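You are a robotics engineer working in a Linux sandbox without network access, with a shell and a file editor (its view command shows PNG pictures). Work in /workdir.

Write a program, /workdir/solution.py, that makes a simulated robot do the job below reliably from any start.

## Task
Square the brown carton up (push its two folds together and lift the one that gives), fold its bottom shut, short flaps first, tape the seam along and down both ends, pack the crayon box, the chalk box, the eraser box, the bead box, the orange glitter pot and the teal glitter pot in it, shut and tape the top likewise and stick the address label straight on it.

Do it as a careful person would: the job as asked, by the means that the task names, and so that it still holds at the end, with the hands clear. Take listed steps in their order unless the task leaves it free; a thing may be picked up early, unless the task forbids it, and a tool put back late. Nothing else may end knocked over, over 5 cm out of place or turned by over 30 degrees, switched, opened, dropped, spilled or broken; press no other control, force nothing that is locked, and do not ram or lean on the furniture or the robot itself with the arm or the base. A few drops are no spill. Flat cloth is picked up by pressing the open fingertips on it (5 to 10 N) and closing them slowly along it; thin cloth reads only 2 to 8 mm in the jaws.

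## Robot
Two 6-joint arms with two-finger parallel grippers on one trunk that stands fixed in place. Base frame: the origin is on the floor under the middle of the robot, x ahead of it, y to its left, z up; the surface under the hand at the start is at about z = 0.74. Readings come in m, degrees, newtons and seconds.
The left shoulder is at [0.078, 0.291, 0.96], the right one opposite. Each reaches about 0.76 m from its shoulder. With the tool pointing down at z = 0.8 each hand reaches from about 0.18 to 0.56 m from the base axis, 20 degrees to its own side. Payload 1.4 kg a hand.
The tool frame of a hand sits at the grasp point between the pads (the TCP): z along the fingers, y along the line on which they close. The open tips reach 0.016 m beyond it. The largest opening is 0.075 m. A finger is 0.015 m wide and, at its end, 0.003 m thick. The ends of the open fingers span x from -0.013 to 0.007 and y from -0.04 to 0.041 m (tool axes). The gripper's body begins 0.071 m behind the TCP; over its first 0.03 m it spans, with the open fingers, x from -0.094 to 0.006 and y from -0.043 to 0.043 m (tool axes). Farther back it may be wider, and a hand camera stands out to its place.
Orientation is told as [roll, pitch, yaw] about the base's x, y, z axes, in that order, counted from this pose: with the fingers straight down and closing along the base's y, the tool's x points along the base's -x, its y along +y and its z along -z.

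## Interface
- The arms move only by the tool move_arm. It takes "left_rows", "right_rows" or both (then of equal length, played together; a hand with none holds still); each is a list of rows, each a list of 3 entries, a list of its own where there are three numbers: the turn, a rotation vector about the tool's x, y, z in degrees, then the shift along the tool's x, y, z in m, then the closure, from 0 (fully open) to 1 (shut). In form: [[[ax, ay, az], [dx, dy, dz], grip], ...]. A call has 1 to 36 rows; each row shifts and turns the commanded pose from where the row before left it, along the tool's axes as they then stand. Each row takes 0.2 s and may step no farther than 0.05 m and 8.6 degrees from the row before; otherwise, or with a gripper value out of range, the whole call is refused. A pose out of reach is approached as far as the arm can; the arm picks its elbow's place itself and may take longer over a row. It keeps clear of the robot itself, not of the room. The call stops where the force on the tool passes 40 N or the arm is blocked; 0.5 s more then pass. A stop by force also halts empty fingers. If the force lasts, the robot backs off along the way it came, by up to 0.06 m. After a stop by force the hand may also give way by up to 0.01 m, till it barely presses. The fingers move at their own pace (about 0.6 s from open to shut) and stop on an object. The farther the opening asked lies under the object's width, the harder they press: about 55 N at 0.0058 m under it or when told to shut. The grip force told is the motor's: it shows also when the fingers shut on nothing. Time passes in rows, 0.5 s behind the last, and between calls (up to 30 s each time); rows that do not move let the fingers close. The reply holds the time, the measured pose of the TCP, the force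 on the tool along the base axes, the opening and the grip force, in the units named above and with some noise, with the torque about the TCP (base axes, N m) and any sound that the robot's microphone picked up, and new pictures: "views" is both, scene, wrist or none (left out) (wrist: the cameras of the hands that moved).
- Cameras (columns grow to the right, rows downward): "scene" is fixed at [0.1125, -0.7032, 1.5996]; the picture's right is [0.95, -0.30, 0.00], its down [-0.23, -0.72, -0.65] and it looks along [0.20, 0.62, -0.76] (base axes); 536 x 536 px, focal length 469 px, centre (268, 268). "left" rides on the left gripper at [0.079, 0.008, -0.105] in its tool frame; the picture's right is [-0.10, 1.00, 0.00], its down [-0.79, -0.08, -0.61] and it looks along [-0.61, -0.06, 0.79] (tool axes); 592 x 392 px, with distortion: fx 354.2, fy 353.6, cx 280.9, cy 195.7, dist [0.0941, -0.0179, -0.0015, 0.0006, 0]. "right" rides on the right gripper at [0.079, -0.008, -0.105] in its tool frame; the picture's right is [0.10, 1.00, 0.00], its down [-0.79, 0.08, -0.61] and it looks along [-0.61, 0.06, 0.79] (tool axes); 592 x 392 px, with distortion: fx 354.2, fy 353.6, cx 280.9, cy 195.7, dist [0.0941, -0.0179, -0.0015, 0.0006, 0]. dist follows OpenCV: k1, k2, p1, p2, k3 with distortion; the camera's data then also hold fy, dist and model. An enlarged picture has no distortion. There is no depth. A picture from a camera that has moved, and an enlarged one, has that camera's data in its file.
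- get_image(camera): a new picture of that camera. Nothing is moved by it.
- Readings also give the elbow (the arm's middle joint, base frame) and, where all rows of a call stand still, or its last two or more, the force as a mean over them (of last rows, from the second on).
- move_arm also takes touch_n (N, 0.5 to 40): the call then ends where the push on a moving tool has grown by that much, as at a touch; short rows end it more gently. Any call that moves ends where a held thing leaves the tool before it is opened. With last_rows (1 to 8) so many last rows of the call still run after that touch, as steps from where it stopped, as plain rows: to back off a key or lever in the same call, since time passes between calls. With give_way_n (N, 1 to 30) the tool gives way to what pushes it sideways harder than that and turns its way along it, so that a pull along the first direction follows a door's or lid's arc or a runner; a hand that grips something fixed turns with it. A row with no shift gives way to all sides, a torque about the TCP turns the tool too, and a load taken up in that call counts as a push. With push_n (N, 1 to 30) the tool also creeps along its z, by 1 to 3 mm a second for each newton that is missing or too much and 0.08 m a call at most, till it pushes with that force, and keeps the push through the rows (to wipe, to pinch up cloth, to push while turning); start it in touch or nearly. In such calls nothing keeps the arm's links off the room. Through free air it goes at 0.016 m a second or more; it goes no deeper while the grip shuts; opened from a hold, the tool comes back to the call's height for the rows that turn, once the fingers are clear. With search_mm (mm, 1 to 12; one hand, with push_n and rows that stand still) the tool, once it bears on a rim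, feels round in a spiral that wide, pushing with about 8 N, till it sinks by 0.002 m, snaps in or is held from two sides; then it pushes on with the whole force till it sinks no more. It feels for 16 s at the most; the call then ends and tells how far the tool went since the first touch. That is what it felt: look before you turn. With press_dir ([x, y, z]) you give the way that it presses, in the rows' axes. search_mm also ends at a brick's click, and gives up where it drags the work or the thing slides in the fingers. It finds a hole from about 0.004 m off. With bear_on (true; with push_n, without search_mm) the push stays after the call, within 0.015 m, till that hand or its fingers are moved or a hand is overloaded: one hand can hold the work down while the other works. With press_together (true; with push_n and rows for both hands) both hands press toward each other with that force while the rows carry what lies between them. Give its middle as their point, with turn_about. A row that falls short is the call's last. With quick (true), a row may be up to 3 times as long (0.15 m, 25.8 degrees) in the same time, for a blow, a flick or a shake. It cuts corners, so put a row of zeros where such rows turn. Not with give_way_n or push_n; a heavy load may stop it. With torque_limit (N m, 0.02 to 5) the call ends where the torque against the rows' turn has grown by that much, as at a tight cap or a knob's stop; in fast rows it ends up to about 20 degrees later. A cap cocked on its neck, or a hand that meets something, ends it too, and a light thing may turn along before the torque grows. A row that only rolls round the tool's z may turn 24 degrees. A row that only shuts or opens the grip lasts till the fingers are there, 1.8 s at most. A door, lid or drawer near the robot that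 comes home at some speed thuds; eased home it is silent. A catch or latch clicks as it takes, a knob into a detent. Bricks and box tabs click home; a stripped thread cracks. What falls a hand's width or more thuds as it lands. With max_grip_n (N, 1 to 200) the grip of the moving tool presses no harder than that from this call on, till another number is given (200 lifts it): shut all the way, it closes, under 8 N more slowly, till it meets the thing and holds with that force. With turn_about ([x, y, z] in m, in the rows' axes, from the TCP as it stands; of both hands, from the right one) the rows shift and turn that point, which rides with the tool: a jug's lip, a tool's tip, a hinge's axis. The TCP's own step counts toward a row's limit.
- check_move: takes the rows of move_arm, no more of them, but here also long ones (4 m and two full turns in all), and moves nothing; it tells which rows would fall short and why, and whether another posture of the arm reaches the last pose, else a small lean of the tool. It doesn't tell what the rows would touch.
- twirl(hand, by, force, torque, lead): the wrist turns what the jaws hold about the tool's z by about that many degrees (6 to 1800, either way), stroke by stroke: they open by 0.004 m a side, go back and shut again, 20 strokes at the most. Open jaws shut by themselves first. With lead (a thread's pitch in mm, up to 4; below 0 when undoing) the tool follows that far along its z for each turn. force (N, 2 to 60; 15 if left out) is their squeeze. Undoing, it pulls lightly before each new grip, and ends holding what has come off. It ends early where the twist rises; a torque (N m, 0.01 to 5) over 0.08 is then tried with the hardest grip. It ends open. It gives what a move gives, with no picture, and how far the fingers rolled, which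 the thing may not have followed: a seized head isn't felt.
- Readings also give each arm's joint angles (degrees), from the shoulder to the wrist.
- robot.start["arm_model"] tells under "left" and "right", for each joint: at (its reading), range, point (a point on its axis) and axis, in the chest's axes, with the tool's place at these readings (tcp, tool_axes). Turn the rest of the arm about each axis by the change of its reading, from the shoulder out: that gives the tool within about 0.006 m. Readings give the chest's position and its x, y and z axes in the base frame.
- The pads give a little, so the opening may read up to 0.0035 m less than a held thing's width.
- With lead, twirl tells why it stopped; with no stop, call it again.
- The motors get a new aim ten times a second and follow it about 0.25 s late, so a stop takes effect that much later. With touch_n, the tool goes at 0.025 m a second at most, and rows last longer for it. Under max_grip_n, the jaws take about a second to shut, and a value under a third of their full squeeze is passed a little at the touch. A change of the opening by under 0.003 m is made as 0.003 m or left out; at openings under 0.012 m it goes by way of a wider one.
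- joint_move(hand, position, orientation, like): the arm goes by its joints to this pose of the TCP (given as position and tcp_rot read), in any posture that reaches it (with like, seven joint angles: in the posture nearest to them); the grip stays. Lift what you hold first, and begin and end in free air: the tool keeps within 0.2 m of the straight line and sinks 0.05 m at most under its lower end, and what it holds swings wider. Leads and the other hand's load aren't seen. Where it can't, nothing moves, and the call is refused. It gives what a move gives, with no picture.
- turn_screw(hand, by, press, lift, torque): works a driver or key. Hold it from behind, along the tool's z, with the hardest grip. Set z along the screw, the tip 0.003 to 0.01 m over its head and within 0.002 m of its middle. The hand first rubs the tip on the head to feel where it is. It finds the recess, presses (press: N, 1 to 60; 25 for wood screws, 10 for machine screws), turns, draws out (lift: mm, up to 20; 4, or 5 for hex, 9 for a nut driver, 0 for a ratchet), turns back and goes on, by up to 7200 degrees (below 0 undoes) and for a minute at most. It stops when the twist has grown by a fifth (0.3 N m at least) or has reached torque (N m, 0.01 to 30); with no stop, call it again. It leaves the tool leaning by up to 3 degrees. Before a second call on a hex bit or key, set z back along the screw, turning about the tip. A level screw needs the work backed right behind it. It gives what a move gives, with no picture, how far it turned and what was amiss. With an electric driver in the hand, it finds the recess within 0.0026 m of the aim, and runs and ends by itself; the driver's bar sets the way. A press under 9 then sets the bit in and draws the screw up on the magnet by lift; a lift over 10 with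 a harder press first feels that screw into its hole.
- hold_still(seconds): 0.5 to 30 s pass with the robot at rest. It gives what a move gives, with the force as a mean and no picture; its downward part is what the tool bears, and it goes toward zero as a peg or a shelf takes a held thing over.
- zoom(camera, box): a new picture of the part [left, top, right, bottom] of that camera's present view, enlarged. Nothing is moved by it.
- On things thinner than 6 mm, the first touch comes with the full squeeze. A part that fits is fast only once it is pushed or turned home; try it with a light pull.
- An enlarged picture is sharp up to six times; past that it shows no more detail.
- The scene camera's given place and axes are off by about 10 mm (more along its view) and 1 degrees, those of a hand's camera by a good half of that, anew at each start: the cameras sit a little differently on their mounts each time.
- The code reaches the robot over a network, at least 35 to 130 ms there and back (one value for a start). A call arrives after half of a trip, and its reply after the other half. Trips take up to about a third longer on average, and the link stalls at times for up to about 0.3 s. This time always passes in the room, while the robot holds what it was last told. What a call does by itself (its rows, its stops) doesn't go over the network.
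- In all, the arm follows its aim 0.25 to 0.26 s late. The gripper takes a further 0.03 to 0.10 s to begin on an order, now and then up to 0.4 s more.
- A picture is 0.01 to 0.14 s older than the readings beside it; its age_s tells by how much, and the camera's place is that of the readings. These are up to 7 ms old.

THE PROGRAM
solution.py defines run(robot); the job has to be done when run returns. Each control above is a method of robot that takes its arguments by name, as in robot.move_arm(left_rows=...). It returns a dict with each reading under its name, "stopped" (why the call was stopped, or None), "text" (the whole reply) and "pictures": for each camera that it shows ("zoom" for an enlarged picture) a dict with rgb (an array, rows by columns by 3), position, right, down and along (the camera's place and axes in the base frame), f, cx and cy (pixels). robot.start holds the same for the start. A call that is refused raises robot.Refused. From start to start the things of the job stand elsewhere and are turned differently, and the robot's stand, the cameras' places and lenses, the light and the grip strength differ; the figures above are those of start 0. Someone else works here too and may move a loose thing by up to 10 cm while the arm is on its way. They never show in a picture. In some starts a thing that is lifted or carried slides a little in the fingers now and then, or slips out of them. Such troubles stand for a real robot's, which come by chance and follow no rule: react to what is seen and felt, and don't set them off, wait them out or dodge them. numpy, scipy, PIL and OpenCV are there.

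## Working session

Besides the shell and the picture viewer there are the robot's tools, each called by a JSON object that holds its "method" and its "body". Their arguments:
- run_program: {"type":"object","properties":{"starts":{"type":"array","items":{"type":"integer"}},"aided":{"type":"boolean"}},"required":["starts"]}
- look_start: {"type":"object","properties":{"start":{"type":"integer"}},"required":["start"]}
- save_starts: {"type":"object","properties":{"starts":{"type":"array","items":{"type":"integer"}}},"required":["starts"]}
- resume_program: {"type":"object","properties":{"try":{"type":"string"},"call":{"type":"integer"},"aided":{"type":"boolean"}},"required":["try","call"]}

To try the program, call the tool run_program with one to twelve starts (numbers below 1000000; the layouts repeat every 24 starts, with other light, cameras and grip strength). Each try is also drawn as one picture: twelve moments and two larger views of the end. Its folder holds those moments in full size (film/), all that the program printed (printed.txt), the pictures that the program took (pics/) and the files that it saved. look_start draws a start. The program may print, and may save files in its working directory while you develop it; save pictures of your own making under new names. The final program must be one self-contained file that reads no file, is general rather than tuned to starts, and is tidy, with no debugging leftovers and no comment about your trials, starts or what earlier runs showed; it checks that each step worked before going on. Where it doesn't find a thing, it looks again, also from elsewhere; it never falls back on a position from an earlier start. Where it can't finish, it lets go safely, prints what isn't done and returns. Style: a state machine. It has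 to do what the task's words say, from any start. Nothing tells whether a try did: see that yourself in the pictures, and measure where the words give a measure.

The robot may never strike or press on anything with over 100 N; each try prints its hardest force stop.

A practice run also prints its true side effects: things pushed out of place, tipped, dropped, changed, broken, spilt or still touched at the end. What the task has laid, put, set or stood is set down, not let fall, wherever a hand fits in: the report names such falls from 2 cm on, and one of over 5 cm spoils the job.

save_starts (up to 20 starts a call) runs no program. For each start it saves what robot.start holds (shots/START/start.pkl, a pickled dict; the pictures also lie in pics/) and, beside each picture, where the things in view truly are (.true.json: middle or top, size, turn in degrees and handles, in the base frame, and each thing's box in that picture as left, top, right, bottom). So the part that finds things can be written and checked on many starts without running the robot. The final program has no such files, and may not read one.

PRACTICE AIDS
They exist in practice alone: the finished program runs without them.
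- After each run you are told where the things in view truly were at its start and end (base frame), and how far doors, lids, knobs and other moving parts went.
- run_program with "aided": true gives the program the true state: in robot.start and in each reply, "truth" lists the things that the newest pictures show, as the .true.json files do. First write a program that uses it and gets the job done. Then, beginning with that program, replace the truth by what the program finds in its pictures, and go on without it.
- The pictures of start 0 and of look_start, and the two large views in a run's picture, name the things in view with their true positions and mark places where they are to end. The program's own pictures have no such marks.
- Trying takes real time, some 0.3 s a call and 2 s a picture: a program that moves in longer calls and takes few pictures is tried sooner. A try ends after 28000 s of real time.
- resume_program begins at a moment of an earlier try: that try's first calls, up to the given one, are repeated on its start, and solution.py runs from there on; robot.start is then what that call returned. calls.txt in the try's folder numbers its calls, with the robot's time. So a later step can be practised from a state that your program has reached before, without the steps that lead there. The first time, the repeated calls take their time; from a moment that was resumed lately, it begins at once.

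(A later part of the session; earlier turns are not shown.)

```bash
cd /workdir && cat src/g3_tape.py src/g5_pack.py
```

```text
# ---------------------------------------------------------------- the tape gun
#
# The gun's frame: x toward its nose, z up from the plate that it lies on. To tape, the hand must hold the
# handle with its camera toward the nose, which the wrist only manages once the gun has been laid askew.

ROLLER, ROLLER_RADIUS = vec(.143, -.05, .029), .012
GUN_BALLS = vec((.137, -.051, .014, .014), (.137, -.051, .042, .014), (.105, -.035, .028, .028), (.032, .009, .028, .056),
                (-.06, -.017, .029, .016), (-.1, -.017, .029, .016), (-.142, -.017, .029, .016))
GUN_FEET = vec((-.03, -.02, 0), (.05, .03, 0), (.06, -.04, 0))
LEG = .042


def gun_grip(tilt, turn=0):
    return tip_at(vec(-.055, -.017, .005), rot(Y, -tilt) @ rot(Z, turn) @ DOWN)


REVERSED = gun_grip(10, 180)


def gun_room(gun, obstacles):
    return min((distance_to(box, gun @ GUN_BALLS[:, :3]) - GUN_BALLS[:, 3]).min() for box in obstacles)


def grip_rooms(body, places, grips, obstacles=()):
    """For each place of the gun, the least room that the hand has for taking it in these grips."""
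    return body.easiest("right", [[(place @ grip).shifted(up * Z) for grip in grips for up in (0, .07)] for place in places],
                        obstacles, width=.05)


def plain_grip(body, gun):
    """The most upright grip that reaches the gun where it lies."""
    grips = [gun_grip(tilt) for tilt in (10, 16, 22, 28)]
    return max(grips, key=lambda grip: min(grip_rooms(body, [gun], [grip])[0], 8))


def gun_rest(body, grip, obstacles, on_table):
    """A free place where the gun can be laid down in this grip and taken up in the reversed one."""
    places = [level(x, y, TABLE, yaw) for x in np.arange(.21, .6, .015) for y in np.arange(-.63, -.1, .015)
              for yaw in (*range(-100, -20, 5), *range(20, 111, 5))]
    places = [place for place in places if on_table(place @ GUN_FEET).min() > .005]
    places = [place for place, room in zip(places, grip_rooms(body, places, [grip, REVERSED])) if room > 6]
    balls = np.array([place @ GUN_BALLS[:, :3] for place in places])
    gaps = np.min([(distance_to(box, balls) - GUN_BALLS[:, 3]).min(1) for box in obstacles], 0)
    rooms = grip_rooms(body, places, [grip, REVERSED], obstacles)
    footing = np.array([min(on_table(place @ GUN_FEET).min(), .04) for place in places])
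    best = np.argmax(np.minimum(1000 * gaps, 30) + np.minimum(rooms, 20) + 250 * footing - 30 * ((gaps < .008) | (rooms < 6)))
    log("  gun rest", places[best].p, round(places[best].yaw), round(1000 * gaps[best]), round(rooms[best]), round(1000 * footing[best]))
    return places[best]


def over_gun(body, gun, grip):
    body.approach("right", (gun @ grip).shifted(.07 * Z), closure(.05), 0)


def holds_gun(body):
    return .014 < body.right.width < .028


def take_gun(body, gun, grip):
    """From above the gun, take it up; tell whether the jaws hold its handle."""
    pose, arm = gun @ grip, body.right
    body.move(right=pose.shifted(.025 * Z))
    body.settle("right")
    body.move(right=pose, speed=.05)
    body.settle("right", tries=1)
    body.move(right=[1, 1, 1, 1], max_grip_n=200); arms("gun", ["right"])
    if not holds_gun(body):
        body.move(right=[closure(.05)] * 3 + [pose.shifted(.07 * Z)])
        return False
    del body.things["gun"]
    arm.carry(arm.pose.inverse() @ gun, GUN_BALLS, 4.3, vec(.02, 0, .028))
    body.move(right=pose.shifted(.07 * Z), speed=.08)
    return holds_gun(body)


def lay_gun(body, gun):
    arm = body.right
    pose = gun @ arm.held.inverse()
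    body.travel("right", pose.shifted(.07 * Z))
    body.move(right=pose.shifted(.015 * Z), speed=.1)
    body.settle("right")
    body.move(right=pose, speed=.04)
    arm.carry()
    body.move(right=[pose] + [closure(.05)] * 3 + [pose.shifted(.07 * Z)], speed=.1)


class Taping:
    """The gun's way over a shut carton. In the seam's frame x runs from the far end to the near end and z is
    the height over the lid; the gun leans into the way that it goes."""

    def __init__(self, body, carton):
        self.body, self.arm = body, body.right
        self.seam = carton.pose @ level(0, 0, HINGE_HEIGHT[LEFT] + SKIN, 180)
        self.trim = np.zeros(3)
        self.arm.presses_at = self.arm.held @ ROLLER

    def pose(self, x, z, lean):
        R = np.column_stack([-sin(lean) * X - cos(lean) * Z, sin(lean) * Z - cos(lean) * X, Y])
        return self.seam @ Pose(vec(x, 0, z) + self.trim - R @ ROLLER, R) @ self.arm.held.inverse()

    @property
    def roller(self):
        return self.seam.local(self.arm.pose @ self.arm.presses_at)

    def roll(self, x, z, lean, push_x=0.0, push_z=0.0):
        """Go to a place, pressing. What the soft arm falls short of it across the push is added next time."""
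        push = vec(push_x, 0, push_z)
        self.body.move(right=(self.pose(x, z, lean), self.seam.R @ push), speed=.05)
        short = vec(x, 0, z) - self.roller
        self.trim = np.clip(self.trim + .6 * (short - dot(short, unit(push)) * unit(push)), -.025, .025)
        log("  #%d" % self.body.robot.calls, ints(vec(1000 * x, 1000 * z, lean, push_x, push_z)), ints(1000 * self.roller), "trim", ints(1000 * self.trim))
        if abs(self.roller[0]) < END - .005 and self.roller[2] < -.005:
            raise Trouble("the carton has given way to the gun")

    def begin(self):
        """Up the far wall, over its edge and on until the roller holds both flaps.

        The soft arm springs ahead from the edge. So the push turns downward as soon as the roller is up on it."""
        wall = -END - ROLLER_RADIUS
        self.body.approach("right", self.pose(wall - .03, -LEG, -15), None, 0)
        self.body.move(right=self.pose(wall - .014, -LEG, -15), speed=.05)
        self.body.settle("right")
        self.trim[2], self.body.heard = .008, ""
        self.roll(wall, -LEG, -15, 3)
        wall = self.roller[0]
        for z in (-LEG, -.031, -.022, -.015):
            self.roll(wall, z, -15, 5)
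        if "rip" not in self.body.heard:
            raise Trouble("the tape does not unwind")
        climbed = rounded = 0
        while True:
            x, _, z = self.roller
            wall = x if z < -.004 else wall
            if x > wall + .014:
                break
            if climbed + rounded > 24:
                raise Trouble("the roller does not get over the edge")
            if z < (0 if rounded else .004):
                self.roll(wall, min(.003 * climbed - .011, z + .012), -15, 2)
                climbed += 1
            else:
                self.trim[::2] = 0
                self.roll(x + .003, max(z, .004), -15, min(2 + .4 * rounded, 6), -1 - .2 * rounded)
                rounded += 1
        self.trim[::2] = 0
        for x in np.linspace(max(x - .008, wall + .02), -.02, 5):
            self.roll(x, ROLLER_RADIUS, 25 + 250 * x, 0, -6)
            if self.roller[2] < -.005:
                raise Trouble("the roller has not got over the edge")

    def finish(self):
        """Along the seam, over the near edge and down the wall; then tip the blade into the tape."""
        for x in (.01, .045, .075, END - .01):
            self.roll(x, ROLLER_RADIUS, 25 + 250 * x, 0, -6)
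        top = self.roller[2]
        for _ in range(12):
            x, _, z = self.roller
            if z < top - ROLLER_RADIUS - .005:
                break
            round_edge = np.degrees(np.arccos(np.clip(1 - (top - z - .002) / ROLLER_RADIUS, 0, 1)))
            ahead = min(round_edge + 20, 90)
            self.roll(x + .007 * cos(ahead), z - .007 * sin(ahead), 52, -3 * sin(round_edge), -3 * cos(round_edge))
        wall, self.trim[0] = self.roller[0], 0
        for z in (-.015, -.03, -LEG):
            self.roll(wall, min(z, self.roller[2]), 52, -9)
        for lean in (38, 25):
            self.roll(wall, -LEG, lean, -7)
        self.body.move(right=[(self.pose(wall + .035, -.04, 25), FREE), self.pose(wall + .04, .05, 25)], speed=.08)

    def hold_down(self, carton):
        """Move the left hand from the seam to the left flap, to hold the carton against the gun."""
        ways = stack([self.pose(*key) for key in ((-.02, .012, 20), (.04, .012, 35), (.09, .012, 48), (.12, .01, 52), (.12, -LEG, 52))])
        put_finger(self.body, "left", [self.seam @ vec(0, -.06, .002)], carton, 18, self.arm.angles(ways))


# ---------------------------------------------------------------- packing
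#
# The hand with its camera is nearly as long as the carton. It lays the flat boxes in the far half, leaning
# far over and wholly inside, and stands the pots at the near end with its camera outside the near flap.

Good = namedtuple("Good", "size goes_to tilts")
Grip = namedtuple("Grip", "turn along height tilt skew lean")
FLOOR, DIVIDE = -.040, .004
GENTLE = 12
GOODS = {"crayon box": Good(vec(.092, .052, .02), vec(.047, -.027, 0), (34, 46)),
         "chalk box": Good(vec(.084, .044, .024), vec(.051, .031, 0), (34, 46)),
         "eraser box": Good(vec(.07, .045, .028), vec(.058, -.025, .02), (34, 46)),
         "bead box": Good(vec(.06, .04, .03), vec(.062, .03, .024), (34, 46)),
         "orange glitter pot": Good(vec(.038, .038, .042), vec(-.07, -.027, 0), (-6, 14)),
         "teal glitter pot": Good(vec(.038, .038, .042), vec(-.07, .027, 0), (-6, 14))}


def is_round(good):
    return good.size[0] == good.size[1]


def solid(good, place):
    return block(place, good.size * vec(-.5, -.5, 0), good.size * vec(.5, .5, 1))


def rim(good):
    """Points round the bottom and the top of a thing."""
    if is_round(good):
        return np.array([vec(cos(a) / 2, sin(a) / 2, z) for a in range(0, 360, 45) for z in (0, 1)]) * good.size
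    return corners_of(solid(good, BASE))


def gripping(grip):
    """The tool pose of a grip in the thing's frame. Closing jaws take the skew and the lean out of it."""
    return tip_at(rot(Z, grip.turn) @ vec(grip.along, 0, grip.height),
                  rot(Z, grip.turn + grip.skew) @ rot(X, grip.lean) @ pointing(0, grip.tilt))


def section(good, grip):
    """How much of the opening a thing takes up."""
    width = good.size[1] if grip.turn % 180 == 0 else good.size[0]
    return width / cos(grip.skew) + .015 * abs(sin(grip.skew))


def grips(good, to_pack):
    """All grips on a thing, or only those in which it can be packed."""
    length, _, height = good.size
    if is_round(good):
        return [Grip(turn, 0, .028 if tilt < 30 else .024, tilt, 0, 0)
                for turn in range(0, 360, 10) for tilt in range(0, 29 if to_pack else 57, 4)]
    ends = [length / 2 - .02] + ([] if to_pack else [0, .024 - length / 2])
    options = [Grip(turn, along, height / 2 - .003 + .0003 * abs(lean), tilt, skew, lean)
               for turn in range(0, 360, 180 if to_pack else 90) for along in (ends if turn % 180 == 0 else [0])
               for tilt in range(26 if to_pack else 2, 51, 4) for skew in range(-24, 25, 6) for lean in (-6, 0, 6)]
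    return [grip for grip in options if section(good, grip) < .065]


def best_grip(body, name, place, to_pack):
    """The best grip on a thing where it lies, and the room that it leaves."""
    good = GOODS[name]
    options = grips(good, to_pack)
    around = [part for key, thing in body.things.items() if key != name for part in getattr(thing, "panels", [thing])]
    poses = stack([place @ gripping(grip) for grip in options])
    rooms = np.min([body.ease("left", poses.shifted(up * Z), around, width=opening(good), touched=[TABLE_TOP])
                    for up in (0, .06)], 0)
    liked = np.mean(good.tilts)
    best = np.argmin(crowding(rooms[:, None], 12) + [
        .5 * abs(grip.tilt - liked) + .03 * grip.skew ** 2 + .15 * grip.lean ** 2 for grip in options])
    log("  grip", name, to_pack, options[best], round(rooms[best]))
    return options[best], rooms[best]


def opening(good):
    return min(good.size[1] + .028, WIDEST)


def over_good(body, name, place, grip):
    good = GOODS[name]
    body.approach("left", (place @ gripping(grip)).shifted(.06 * Z), closure(max(opening(good), section(good, grip) + .02)), 0)


def pick(body, name, place, grip):
    """From above a thing, take it up gently; tell whether the jaws hold it."""
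    good, arm = GOODS[name], body.left
    pose = place @ gripping(grip)
    width = section(good, grip._replace(skew=0))
    body.move(left=pose.shifted((good.size[2] - grip.height + .008) * Z), speed=.1)
    body.settle("left")
    body.move(left=pose, speed=.06)
    body.settle("left", tries=1)
    body.shut("left", GENTLE)
    arms("shut", ["left"])
    del body.things[name]
    grip = grip._replace(skew=0, lean=0, height=grip.height + (arm.tip - pose @ TIP)[2])
    arm.carry(gripping(grip).inverse(), np.c_[rim(good), np.full(len(rim(good)), .002)], .4, good.size[2] / 2 * Z)
    body.move(left=pose.shifted(.06 * Z), speed=.1)
    return abs(arm.width - width) < .006


def draw_in(body, name, place):
    """Press a fingertip on a thing that lies too far off for a good grip, and drag it nearer."""
    good, inward = GOODS[name], unit((body.left.foot - place.p) * vec(1, 1, 0))
    around = [getattr(thing, "hull", thing) for key, thing in body.things.items() if key != name]
    shift = max((.07 * rot(Z, swing) @ inward for swing in (0, -15, 15, -30, 30, -45, 45)),
                key=lambda shift: min(gap(solid(good, place.shifted(shift)), around), .012))
    parts = np.linspace(0, 1, 6)
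    spots = place.p + good.size[2] * Z - .008 * inward + parts[:, None] * shift
    R = body.attitude("left", spots[::5], around, [[TABLE_TOP, solid(good, place.shifted(by))] for by in (0, shift)], [body.right.q])
    body.approach("left", tip_at(spots[0] + .02 * Z, R), 1, 0)
    body.move(left=[tip_at(spots[0], R), -4 * Z], speed=.04); arms("on", ["left"])
    body.bear("left", [(tip_at(spot, R), -4 * Z) for spot in spots[1:]], vec(.6, .6, 0))
    body.move(left=[FREE, body.left.aimed.shifted(.04 * Z)], speed=.08)
    return place.shifted(shift)


def release(body, pose):
    arm = body.left
    body.move(left=pose, speed=.05)
    body.settle("left", tries=1)
    arm.carry()
    body.move(left=[closure(arm.width + .014)] * 3, max_grip_n=200)


def set_aside(body, name, places):
    """Put the held thing down at the best of these places, turned so that it can be taken up for packing."""
    good, arm = GOODS[name], body.left
    tool = arm.held.inverse()
    turn = heading(tool.R[:, 1]) - 90
    places = [level(x, y, TABLE, heading((x - .06, y - .3)) + swing - turn) for x, y in places for swing in (-30, 0, 30)]
    again = gripping(Grip(turn, good.size[0] / 2 - .02, good.size[2] / 2, np.mean(good.tilts), 0, 0))
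    around = body.solids[1:]
    rooms = np.transpose([body.ease("left", stack([place @ pose for place in places]).shifted(up * Z), around, width=WIDEST)
                          for pose, up in ((tool, 0), (tool, .08), (again, 0))])
    best = np.argmin(crowding(rooms, 22) + [20 * norm(place.p - arm.tip) for place in places])
    place = places[best]
    log("  aside", place.p, round(place.yaw), ints(rooms[best]))
    body.travel("left", (place @ tool).shifted(.08 * Z))
    body.move(left=(place @ tool).shifted(.015 * Z), speed=.1)
    body.settle("left")
    release(body, place @ tool)
    body.things[name] = solid(good, place)
    body.move(left=arm.aimed.shifted(.07 * Z), speed=.1)
    return place


def way_in(body, carton, good):
    """Tool poses from the held thing's place in the carton up to above the flaps."""
    arm, sides = body.left, carton.walls + carton.flaps_up(None)
    points = arm.held @ rim(good)
    middle = points.mean(0)
    turns = np.array([rot(Z, swing) @ rot(X, lean) @ pointing(0, tilt) for swing in range(-12, 13, 4)
                      for lean in range(-16, 17, 4) for tilt in np.linspace(*good.tilts, 5)])
    lowest = (turns @ (points - middle).T)[:, 2].min(1)
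    tilted = np.degrees(np.arccos((turns @ arm.held.R)[:, 2, 2].clip(-1, 1)))
    shifts = vec(*[(x, y, z) for x in np.arange(-.012, .013, .003) for y in (-.006, -.003, 0, .003, .006)
                   for z in (np.arange(0, .03, .004) if is_round(good) else [0])])
    places = (good.goes_to + FLOOR * Z - lowest[:, None] * Z - turns @ middle)[:, None] + shifts
    poses = Pose(carton.pose @ places.reshape(-1, 3), carton.pose.R @ np.repeat(turns, len(shifts), 0))
    more = dict(obstacles=sides, width=arm.width + .014)
    rooms = body.ease("left", poses, **more)
    across = places[:, :, 1:2] + (turns @ points.T)[:, None, 1]
    over_the_middle = np.maximum(np.sign(good.goes_to[1]) * (DIVIDE - across), 0).max(-1)
    best = np.argmin(crowding(rooms[:, None], 13) + (.08 * tilted[:, None] ** 2 + (1500 * over_the_middle) ** 2
                                                     + np.abs(shifts) @ vec(300, 300, 2500)).ravel())
    way = [Pose(poses.p[best], poses.R[best])]
    log("  in", ints(1000 * carton.pose.local(way[0] @ TIP)), "room", round(rooms[best]), "tilted", round(tilted[best // len(shifts)]), "up", shifts[best % len(shifts)], "over %.0f yaw %.0f" % (1000 * over_the_middle.ravel()[best], wrap(heading((turns[best // len(shifts)] @ arm.held.R)[:, 0]), 180)), ints(100 * turns[best // len(shifts)][:, 2]))
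    steps = vec(*[(x / 1000, y / 1000, .024) for x in range(-12, 13, 3) for y in range(-12, 13, 3)] * 2)
    tilts = np.repeat([0, 4], len(steps) // 2)
    while (way[-1] @ points)[:, 2].min() < carton.hinge(LEFT).p[2] + FLAP + .02:
        ahead = [tip_at(way[-1] @ TIP + part * steps @ carton.pose.R.T, Rotation.from_rotvec(
            -part * tilts[:, None] * carton.pose.R[:, 1], degrees=True).as_matrix() @ way[-1].R) for part in (1, .5, 1.5)]
        rooms = np.min([body.ease("left", poses, **more) for poses in ahead], 0)
        best = np.argmin(crowding(rooms[:, None], 24) + 300 * np.abs(steps).sum(1) + 2 * tilts)
        way.append(Pose(ahead[0].p[best], ahead[0].R[best]))
    return way


def put_in(body, carton, name):
    """Set the held thing down in the carton."""
    way = way_in(body, carton, GOODS[name])
    body.travel("left", way[-1].shifted(.015 * Z))
    body.move(left=way[-1], speed=.08)
    body.settle("left"); dbg("above")
    body.move(left=way[-2:0:-1], speed=.06); dbg("in")
    if body.left.width < .012:
        raise Trouble(f"the {name} has slipped")
    release(body, way[0]); dbg("let go")
    body.move(left=way[1:], speed=.08)
```

```bash
cd /workdir && cat src/g6_label.py src/g4_turn.py; sed -n 145,215p src/d_body.py
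```

```text
# ---------------------------------------------------------------- the label
#
# The label's frame: x from the end that stands out of the feeder to the other, z up.

LABEL = vec(.114, .076)
LABEL_HEIGHT, FREE_LENGTH = TABLE + .075, .101
LAYING = (48, 38, 28, 18, 10)


def feeder_under(label):
    return block(label, (-.033, -.06, -.075), (.085, .06, -.001))


def label_place(carton):
    return carton.pose @ level(0, -.028, HINGE_HEIGHT[LEFT] + SKIN, 0)


def put_finger(body, hand, points, carton, force, partners):
    """Press shut fingertips on the lid at the first of these points; give tool axes that suit them all."""
    arm = body.arms[hand]
    R = body.attitude(hand, [points[0] + .03 * Z, *points[::-1]], [TABLE_TOP] + body.surroundings,
                      [[carton.hull]] * (len(points) + 1), partners)
    if arm.force.any():
        body.move(**{hand: [FREE, arm.aimed.shifted(.04 * Z)]}, speed=.08)
    body.approach(hand, tip_at(points[0] + .025 * Z, R), 1, 0)
    body.move(**{hand: [tip_at(points[0], R), -force * Z]}, speed=.05)
    return R


class Labelling:
    """The right hand pinches the label's free end, draws it off, and lays it from its other end on.

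    The pinch has a bearing in the label's plane and one or the other finger on top. The hand cannot be
    held level, so the held end is pitched and twisted, at the feeder and over the lid, as far as needed."""

    def __init__(self, body, label, carton):
        self.body, self.label, self.carton, self.taken = body, label, carton, False
        others = [TABLE_TOP] + [thing for name, thing in body.things.items() if name not in ("carton", "feeder")]
        at_feeder = [(pitch, twist) for pitch in (0, 10, 20, 30, 40) for twist in (0, 10, 20, 30, 38)]
        at_lid = [(turn, pitch, twist) for turn in (0, 180) for pitch in (20, 30, 40) for twist in (0, 10, 20, 28)]
        steep, plans = ATTITUDES[ATTITUDES[:, 2, 2] < -.6][::2], []
        for pinch in [(bearing, flip) for bearing in range(-100, 101, 10) for flip in (1, -1)]:
            picks = body.easiest("right", [self.drawing(pinch, *bend) for bend in at_feeder], others + [carton.hull],
                                 width=.02, touched=[feeder_under(label)])
            lays = body.easiest("right", [[self.choose(pinch, *bend).pose(LAYING[0], .012), self.pose(LAYING[-1]), self.off(.03)]
                                          for bend in at_lid], others + [feeder_under(label)], width=.01,
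                                touched=[carton.hull])
            pick_costs = crowding(picks[:, None], 14) + [.01 * pitch ** 2 + .02 * twist ** 2 for pitch, twist in at_feeder]
            lay_costs = crowding(lays[:, None], 14) + [.005 * pitch ** 2 + .1 * twist ** 2 for _, pitch, twist in at_lid]
            pick, lay = pick_costs.argmin(), lay_costs.argmin()
            if min(picks[pick], lays[lay]) > -3:
                self.choose(pinch, *at_lid[lay])
                pin = body.ease("left", tip_at(self.pin, steep), width=0, touched=[carton.hull],
                                partner=body.right.angles(self.pose(LAYING[-1]))).max()
                plans.append((pick_costs[pick] + lay_costs[lay] + crowding(vec(pin), 16), pinch, at_feeder[pick], at_lid[lay]))
        if not plans:
            raise Trouble("the label is out of reach")
        _, pinch, pick, lay = min(plans)
        log("  label", min(plans))
        self.way = self.drawing(pinch, *pick)
        self.choose(pinch, *lay)

    @staticmethod
    def holding(point, pinch, pitch, twist):
        """The hand in the label's axes, with the middle of the held end at a point."""
        bearing, flip = pinch
        R = rot(Y, pitch) @ rot(X, -np.sign(bearing) * twist) @ rot(Z, bearing) @ axes(X, y=flip * Z)
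        return tip_at(point - .021 * np.clip(bearing / 40, -1, 1) * Y, R)

    def drawing(self, pinch, pitch, twist):
        """The hand before the label, on it, and drawing it out and up."""
        on = self.holding(-.045 * X, pinch, pitch, twist)
        *way, up = [self.label @ on.shifted(by) for by in
                    (-.03 * unit(on.R[:, 2] * vec(1, 1, 0)), 0, vec(-.02, 0, .015), vec(-.005, 0, .11))]
        return way + [up.turned(rot(np.cross(up.p - self.body.right.foot, Z), 18), up @ TIP)]

    def choose(self, pinch, turn, pitch, twist):
        self.hold = pinch, pitch, twist
        self.place = self.aim = label_place(self.carton).turned(rot(Z, turn), label_place(self.carton).p)
        return self

    @property
    def pin(self):
        return self.place @ vec(.032, 0, .001) + .012 * self.carton.pose.R[:, 1]

    def pose(self, slope, above=0.0):
        """The hand while the label slopes down to its place on the lid."""
        pinch, pitch, twist = self.hold
        held = vec(LABEL[0] / 2 - FREE_LENGTH * cos(slope), 0, FREE_LENGTH * sin(slope) + above + .0003 * twist)
        return self.aim @ self.holding(held, pinch, max(pitch, slope - 18), twist)

    def off(self, distance):
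        """The hand when it has slid so far off the laid label."""
        pose = self.pose(LAYING[-1])
        return pose.shifted(distance * (unit(-pose.R[:, 2] * vec(1, 1, 0) - self.place.R[:, 0]) + .27 * Z))

    def take(self):
        """Jaws that shut hard by the feeder's edge may stop the arm, but hold the label all the same."""
        body = self.body
        before, on, *drawn = self.way
        body.approach("right", before, closure(.03), 0)
        body.move(right=on, speed=.05)
        body.settle("right")
        self.taken = True
        with suppress(Trouble):
            body.move(right=[closure(.022), closure(.014), 1, 1, 1])
        body.move(right=[1, *drawn], speed=.04)

    def bring(self):
        self.body.right.carry(self.holding(np.zeros(3), self.hold[0], 0, 0).inverse(), vec((.04, 0, -.02, .045), (.08, 0, -.045, .045)))
        self.body.travel("right", self.pose(LAYING[0], .05), pace=.7)
        self.body.right.carry()
        self.lower()

    def lower(self):
        """Until the far end just lies on the lid, where it does not stick yet."""
        self.body.move(right=self.pose(LAYING[0], .012), speed=.08)
        self.body.settle("right")
        self.body.move(right=[self.pose(slope) for slope in LAYING[:3]], speed=.04)
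        self.body.settle("right", tries=1)

    def correct(self, seen):
        """Lift it off again and lay it so that what is seen comes to its place."""
        self.body.move(right=self.pose(LAYING[1], .012), speed=.04)
        self.aim = self.place @ seen.inverse() @ self.aim
        self.lower()

    def stick(self):
        body = self.body
        body.move(right=[self.pose(slope) for slope in LAYING[3:]], speed=.04)
        put_finger(body, "left", [self.pin], self.carton, 11, [body.right.q])
        self.taken = False
        body.move(right=[closure(.016)] * 3)
        body.move(right=self.off(.045), speed=.04)
        body.move(left=[FREE, body.left.aimed.shifted(.04 * Z)], speed=.08)
        body.park("left", "right")


def smooth(body, carton, label):
    """The left hand holds the carton while the right one strokes the label down toward the end that was held."""
    strokes = [[label @ vec(x, y, .001) for x in (.048, -.08)] for y in (0, -.025, .025)]
    ends = [point for stroke in strokes for point in stroke]
    put_finger(body, "left", [carton.pose @ vec(0, .055, HINGE_HEIGHT[LEFT] + SKIN)], carton, 14,
               body.right.angles(stack([tip_at(point, pointing(60, 25)) for point in ends])))
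    R = put_finger(body, "right", ends, carton, 6, [body.left.q])
    for k, (start, end) in enumerate(strokes):
        if k:
            body.move(right=[tip_at(start + .015 * Z, R), tip_at(start, R), -6 * Z], speed=.08)
        body.move(right=(tip_at(end, R), 2 * unit(end - start) - 6 * Z), speed=.06); log("   stroke", ints(1000 * label.local(body.right.tip)))
        body.move(right=(tip_at(end + .015 * Z, R), FREE), speed=.08)
    body.move(left=[FREE, body.left.aimed.shifted(.04 * Z)], speed=.08)


# ---------------------------------------------------------------- tipping the carton over

AXLE = vec(-.06, 0, -.008)


def postures(carton):
    """The carton with its bottom taped: on its open flaps, on its end and on its bottom."""
    x, y, yaw = *carton.pose.p[:2], heading(carton.pose.R[:, 1]) - 90
    on_end = level(x, y, TABLE + END, yaw) @ Pose(np.zeros(3), rot(Y, -90))
    return standing(x, y, yaw, upper=SHUT), Carton(on_end, 90.0, OPEN, SHUT), standing(x, y, yaw, lower=SHUT)


def tip_over(body, carton):
    """Two fingertips on the long walls make an axle. Lifted by it the carton swings onto its end."""
    ground = level(*carton.pose.p[:2], TABLE, carton.pose.yaw)
    inward, start = ground.R[:, 1], ground.local(carton.pose @ AXLE)
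    top = vec(-.015, 0, np.linalg.norm(carton.pose.local(corners_of(carton.hull))[:, ::2] - AXLE[::2], axis=1).max() + .035)
    end = vec(0, 0, LONG / 2 - AXLE[0] + .002)
    axles = ground @ np.vstack([np.linspace(start, top, 9), np.linspace(top, end, 6)])
    sweep = block(ground, (-.3, -WALL, 0), (.2, WALL, .3))
    ways, keys = {}, [0, 8, 9, 14]
    for hand in HANDS:
        points = axles + SIDE[hand] * (WALL + .001) * inward
        rooms = body.rooms(hand, points[keys], [TABLE_TOP] + body.surroundings, [[sweep]] * len(keys))
        turning = Slerp(keys, Rotation.from_matrix(smoothest(rooms - 6)))
        ways[hand] = [tip_at(point, turning(k).as_matrix()) for k, point in enumerate(points)]
        body.approach(hand, ways[hand][0].shifted(.022 * SIDE[hand] * inward), 1, 0)
    body.move(ways["left"][0], ways["right"][0], speed=.04)
    body.clamp(ways["left"], ways["right"], 12)
    body.move(*([FREE, body.arms[hand].aimed.shifted(.025 * SIDE[hand] * inward)] for hand in HANDS), speed=.06)
                           for hand in ways) * 5 - 1e-3) + 1
            for hand, (goal, grip, force) in goals.items():
                start, _, before = now[hand]
                paths[hand] += [(start.toward(goal, part), grip, before + part * (force - before))
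                                for part in np.arange(1, rows + 1) / rows]
            now = goals
        self.play({hand: list(self.arms[hand].in_joints(path)) for hand, path in paths.items()}, **options)

    def settle(self, *hands, within=.0015, tries=3):
        """In free air, work off what friction and load have left of the way."""
        for _ in range(tries):
            paths = {}
            for arm in (self.arms[hand] for hand in hands):
                pose, aimed = arm.pose, arm.aimed
                if norm(pose.p - aimed.p) + .002 * norm(rotvec(pose.R.T @ aimed.R)) > within + .001:
                    short = arm.aim - arm.q + WIND_UP * arm.strain
                    way = np.sign(short)
                    enough = np.maximum(way * arm.lead + np.abs(short), np.minimum(
                        .85 * FRICTION, way * arm.strain + 1.7 * FRICTION))
                    arm.lead = np.where(np.abs(short) > .12, way * np.minimum(enough, 4 + arm.weight), arm.lead)
                    paths[arm.hand] = [(arm.aim, arm.grip, arm.force)] * 2
            if not paths:
                return
            self.play(paths)

    def bear(self, hand, way, along=vec(1, 1, 1)):
        """Go through (pose, force) steps against something that yields, pressing harder where the hand lags along these axes."""
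        more = np.zeros(3)
        for pose, force in way:
            self.move(**{hand: (pose, force + more)}, speed=.06)
            more = more + .7 * along * self.arms[hand].wanting; arms("bear", [hand])
            more *= min(1, 5 / (norm(more) + 1e-9))

    def drag(self, lefts, rights, force):
        """Press a thing on the table with both hands and lead it through poses, pulling harder where they lag."""
        pulls = np.zeros((2, 3))
        for poses in [*zip(lefts, rights), (lefts[-1], rights[-1])]:
            self.move(*((pose, pull - force * Z) for pose, pull in zip(poses, pulls)), speed=.05, spin=20); arms("drag")
            pulls = (pulls + .5 * vec(self.left.wanting, self.right.wanting) * vec(1, 1, 0)).clip(-3, 3)

    def clamp(self, lefts, rights, force):
        """Lead a thing between the two hands' fingertips through poses, as long as it stays between them.

        They press along the line between them as it is at each step, or else the soft arms would skew."""
        span = norm(lefts[0] @ TIP - rights[0] @ TIP)
        for left, right in zip([lefts[0], *lefts], [rights[0], *rights]):
            axis = unit(self.left.tip - self.right.tip)
            self.move((left, -force * axis), (right, force * axis), speed=.05, spin=20); arms("clamp")
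            if norm(self.left.tip - self.right.tip) < span - .022:
                return

    def shove(self, lefts, rights, pushes):
        """Push a thing through poses with a fingertip of each hand, ever harder while they lag."""
        forces = np.full((2, 1), 1.5)
        for k in [*range(1, len(lefts)), *[-1] * 12]:
            self.move(*zip((lefts[k], rights[k]), forces * pushes[k]), speed=.05, spin=20); arms("shove %s" % forces.ravel().round(1))
            lags = -dot(vec(self.left.lag, self.right.lag), pushes[k])
            if k < 0 and lags.sum() < .002:
                return
            forces = (forces + 130 * lags[:, None]).clip(0, 8)

    def shut(self, hand, force=200):
        """Close the jaws with at most this force, and wait until they are at rest."""
        for _ in range(4):
            before = self.arms[hand].width
            self.move(**{hand: [1] * 3}, max_grip_n=force)
            if before - self.arms[hand].width < .001:
                return

    def wait(self, seconds):
        self.read(self.robot.hold_still(seconds=seconds))
```

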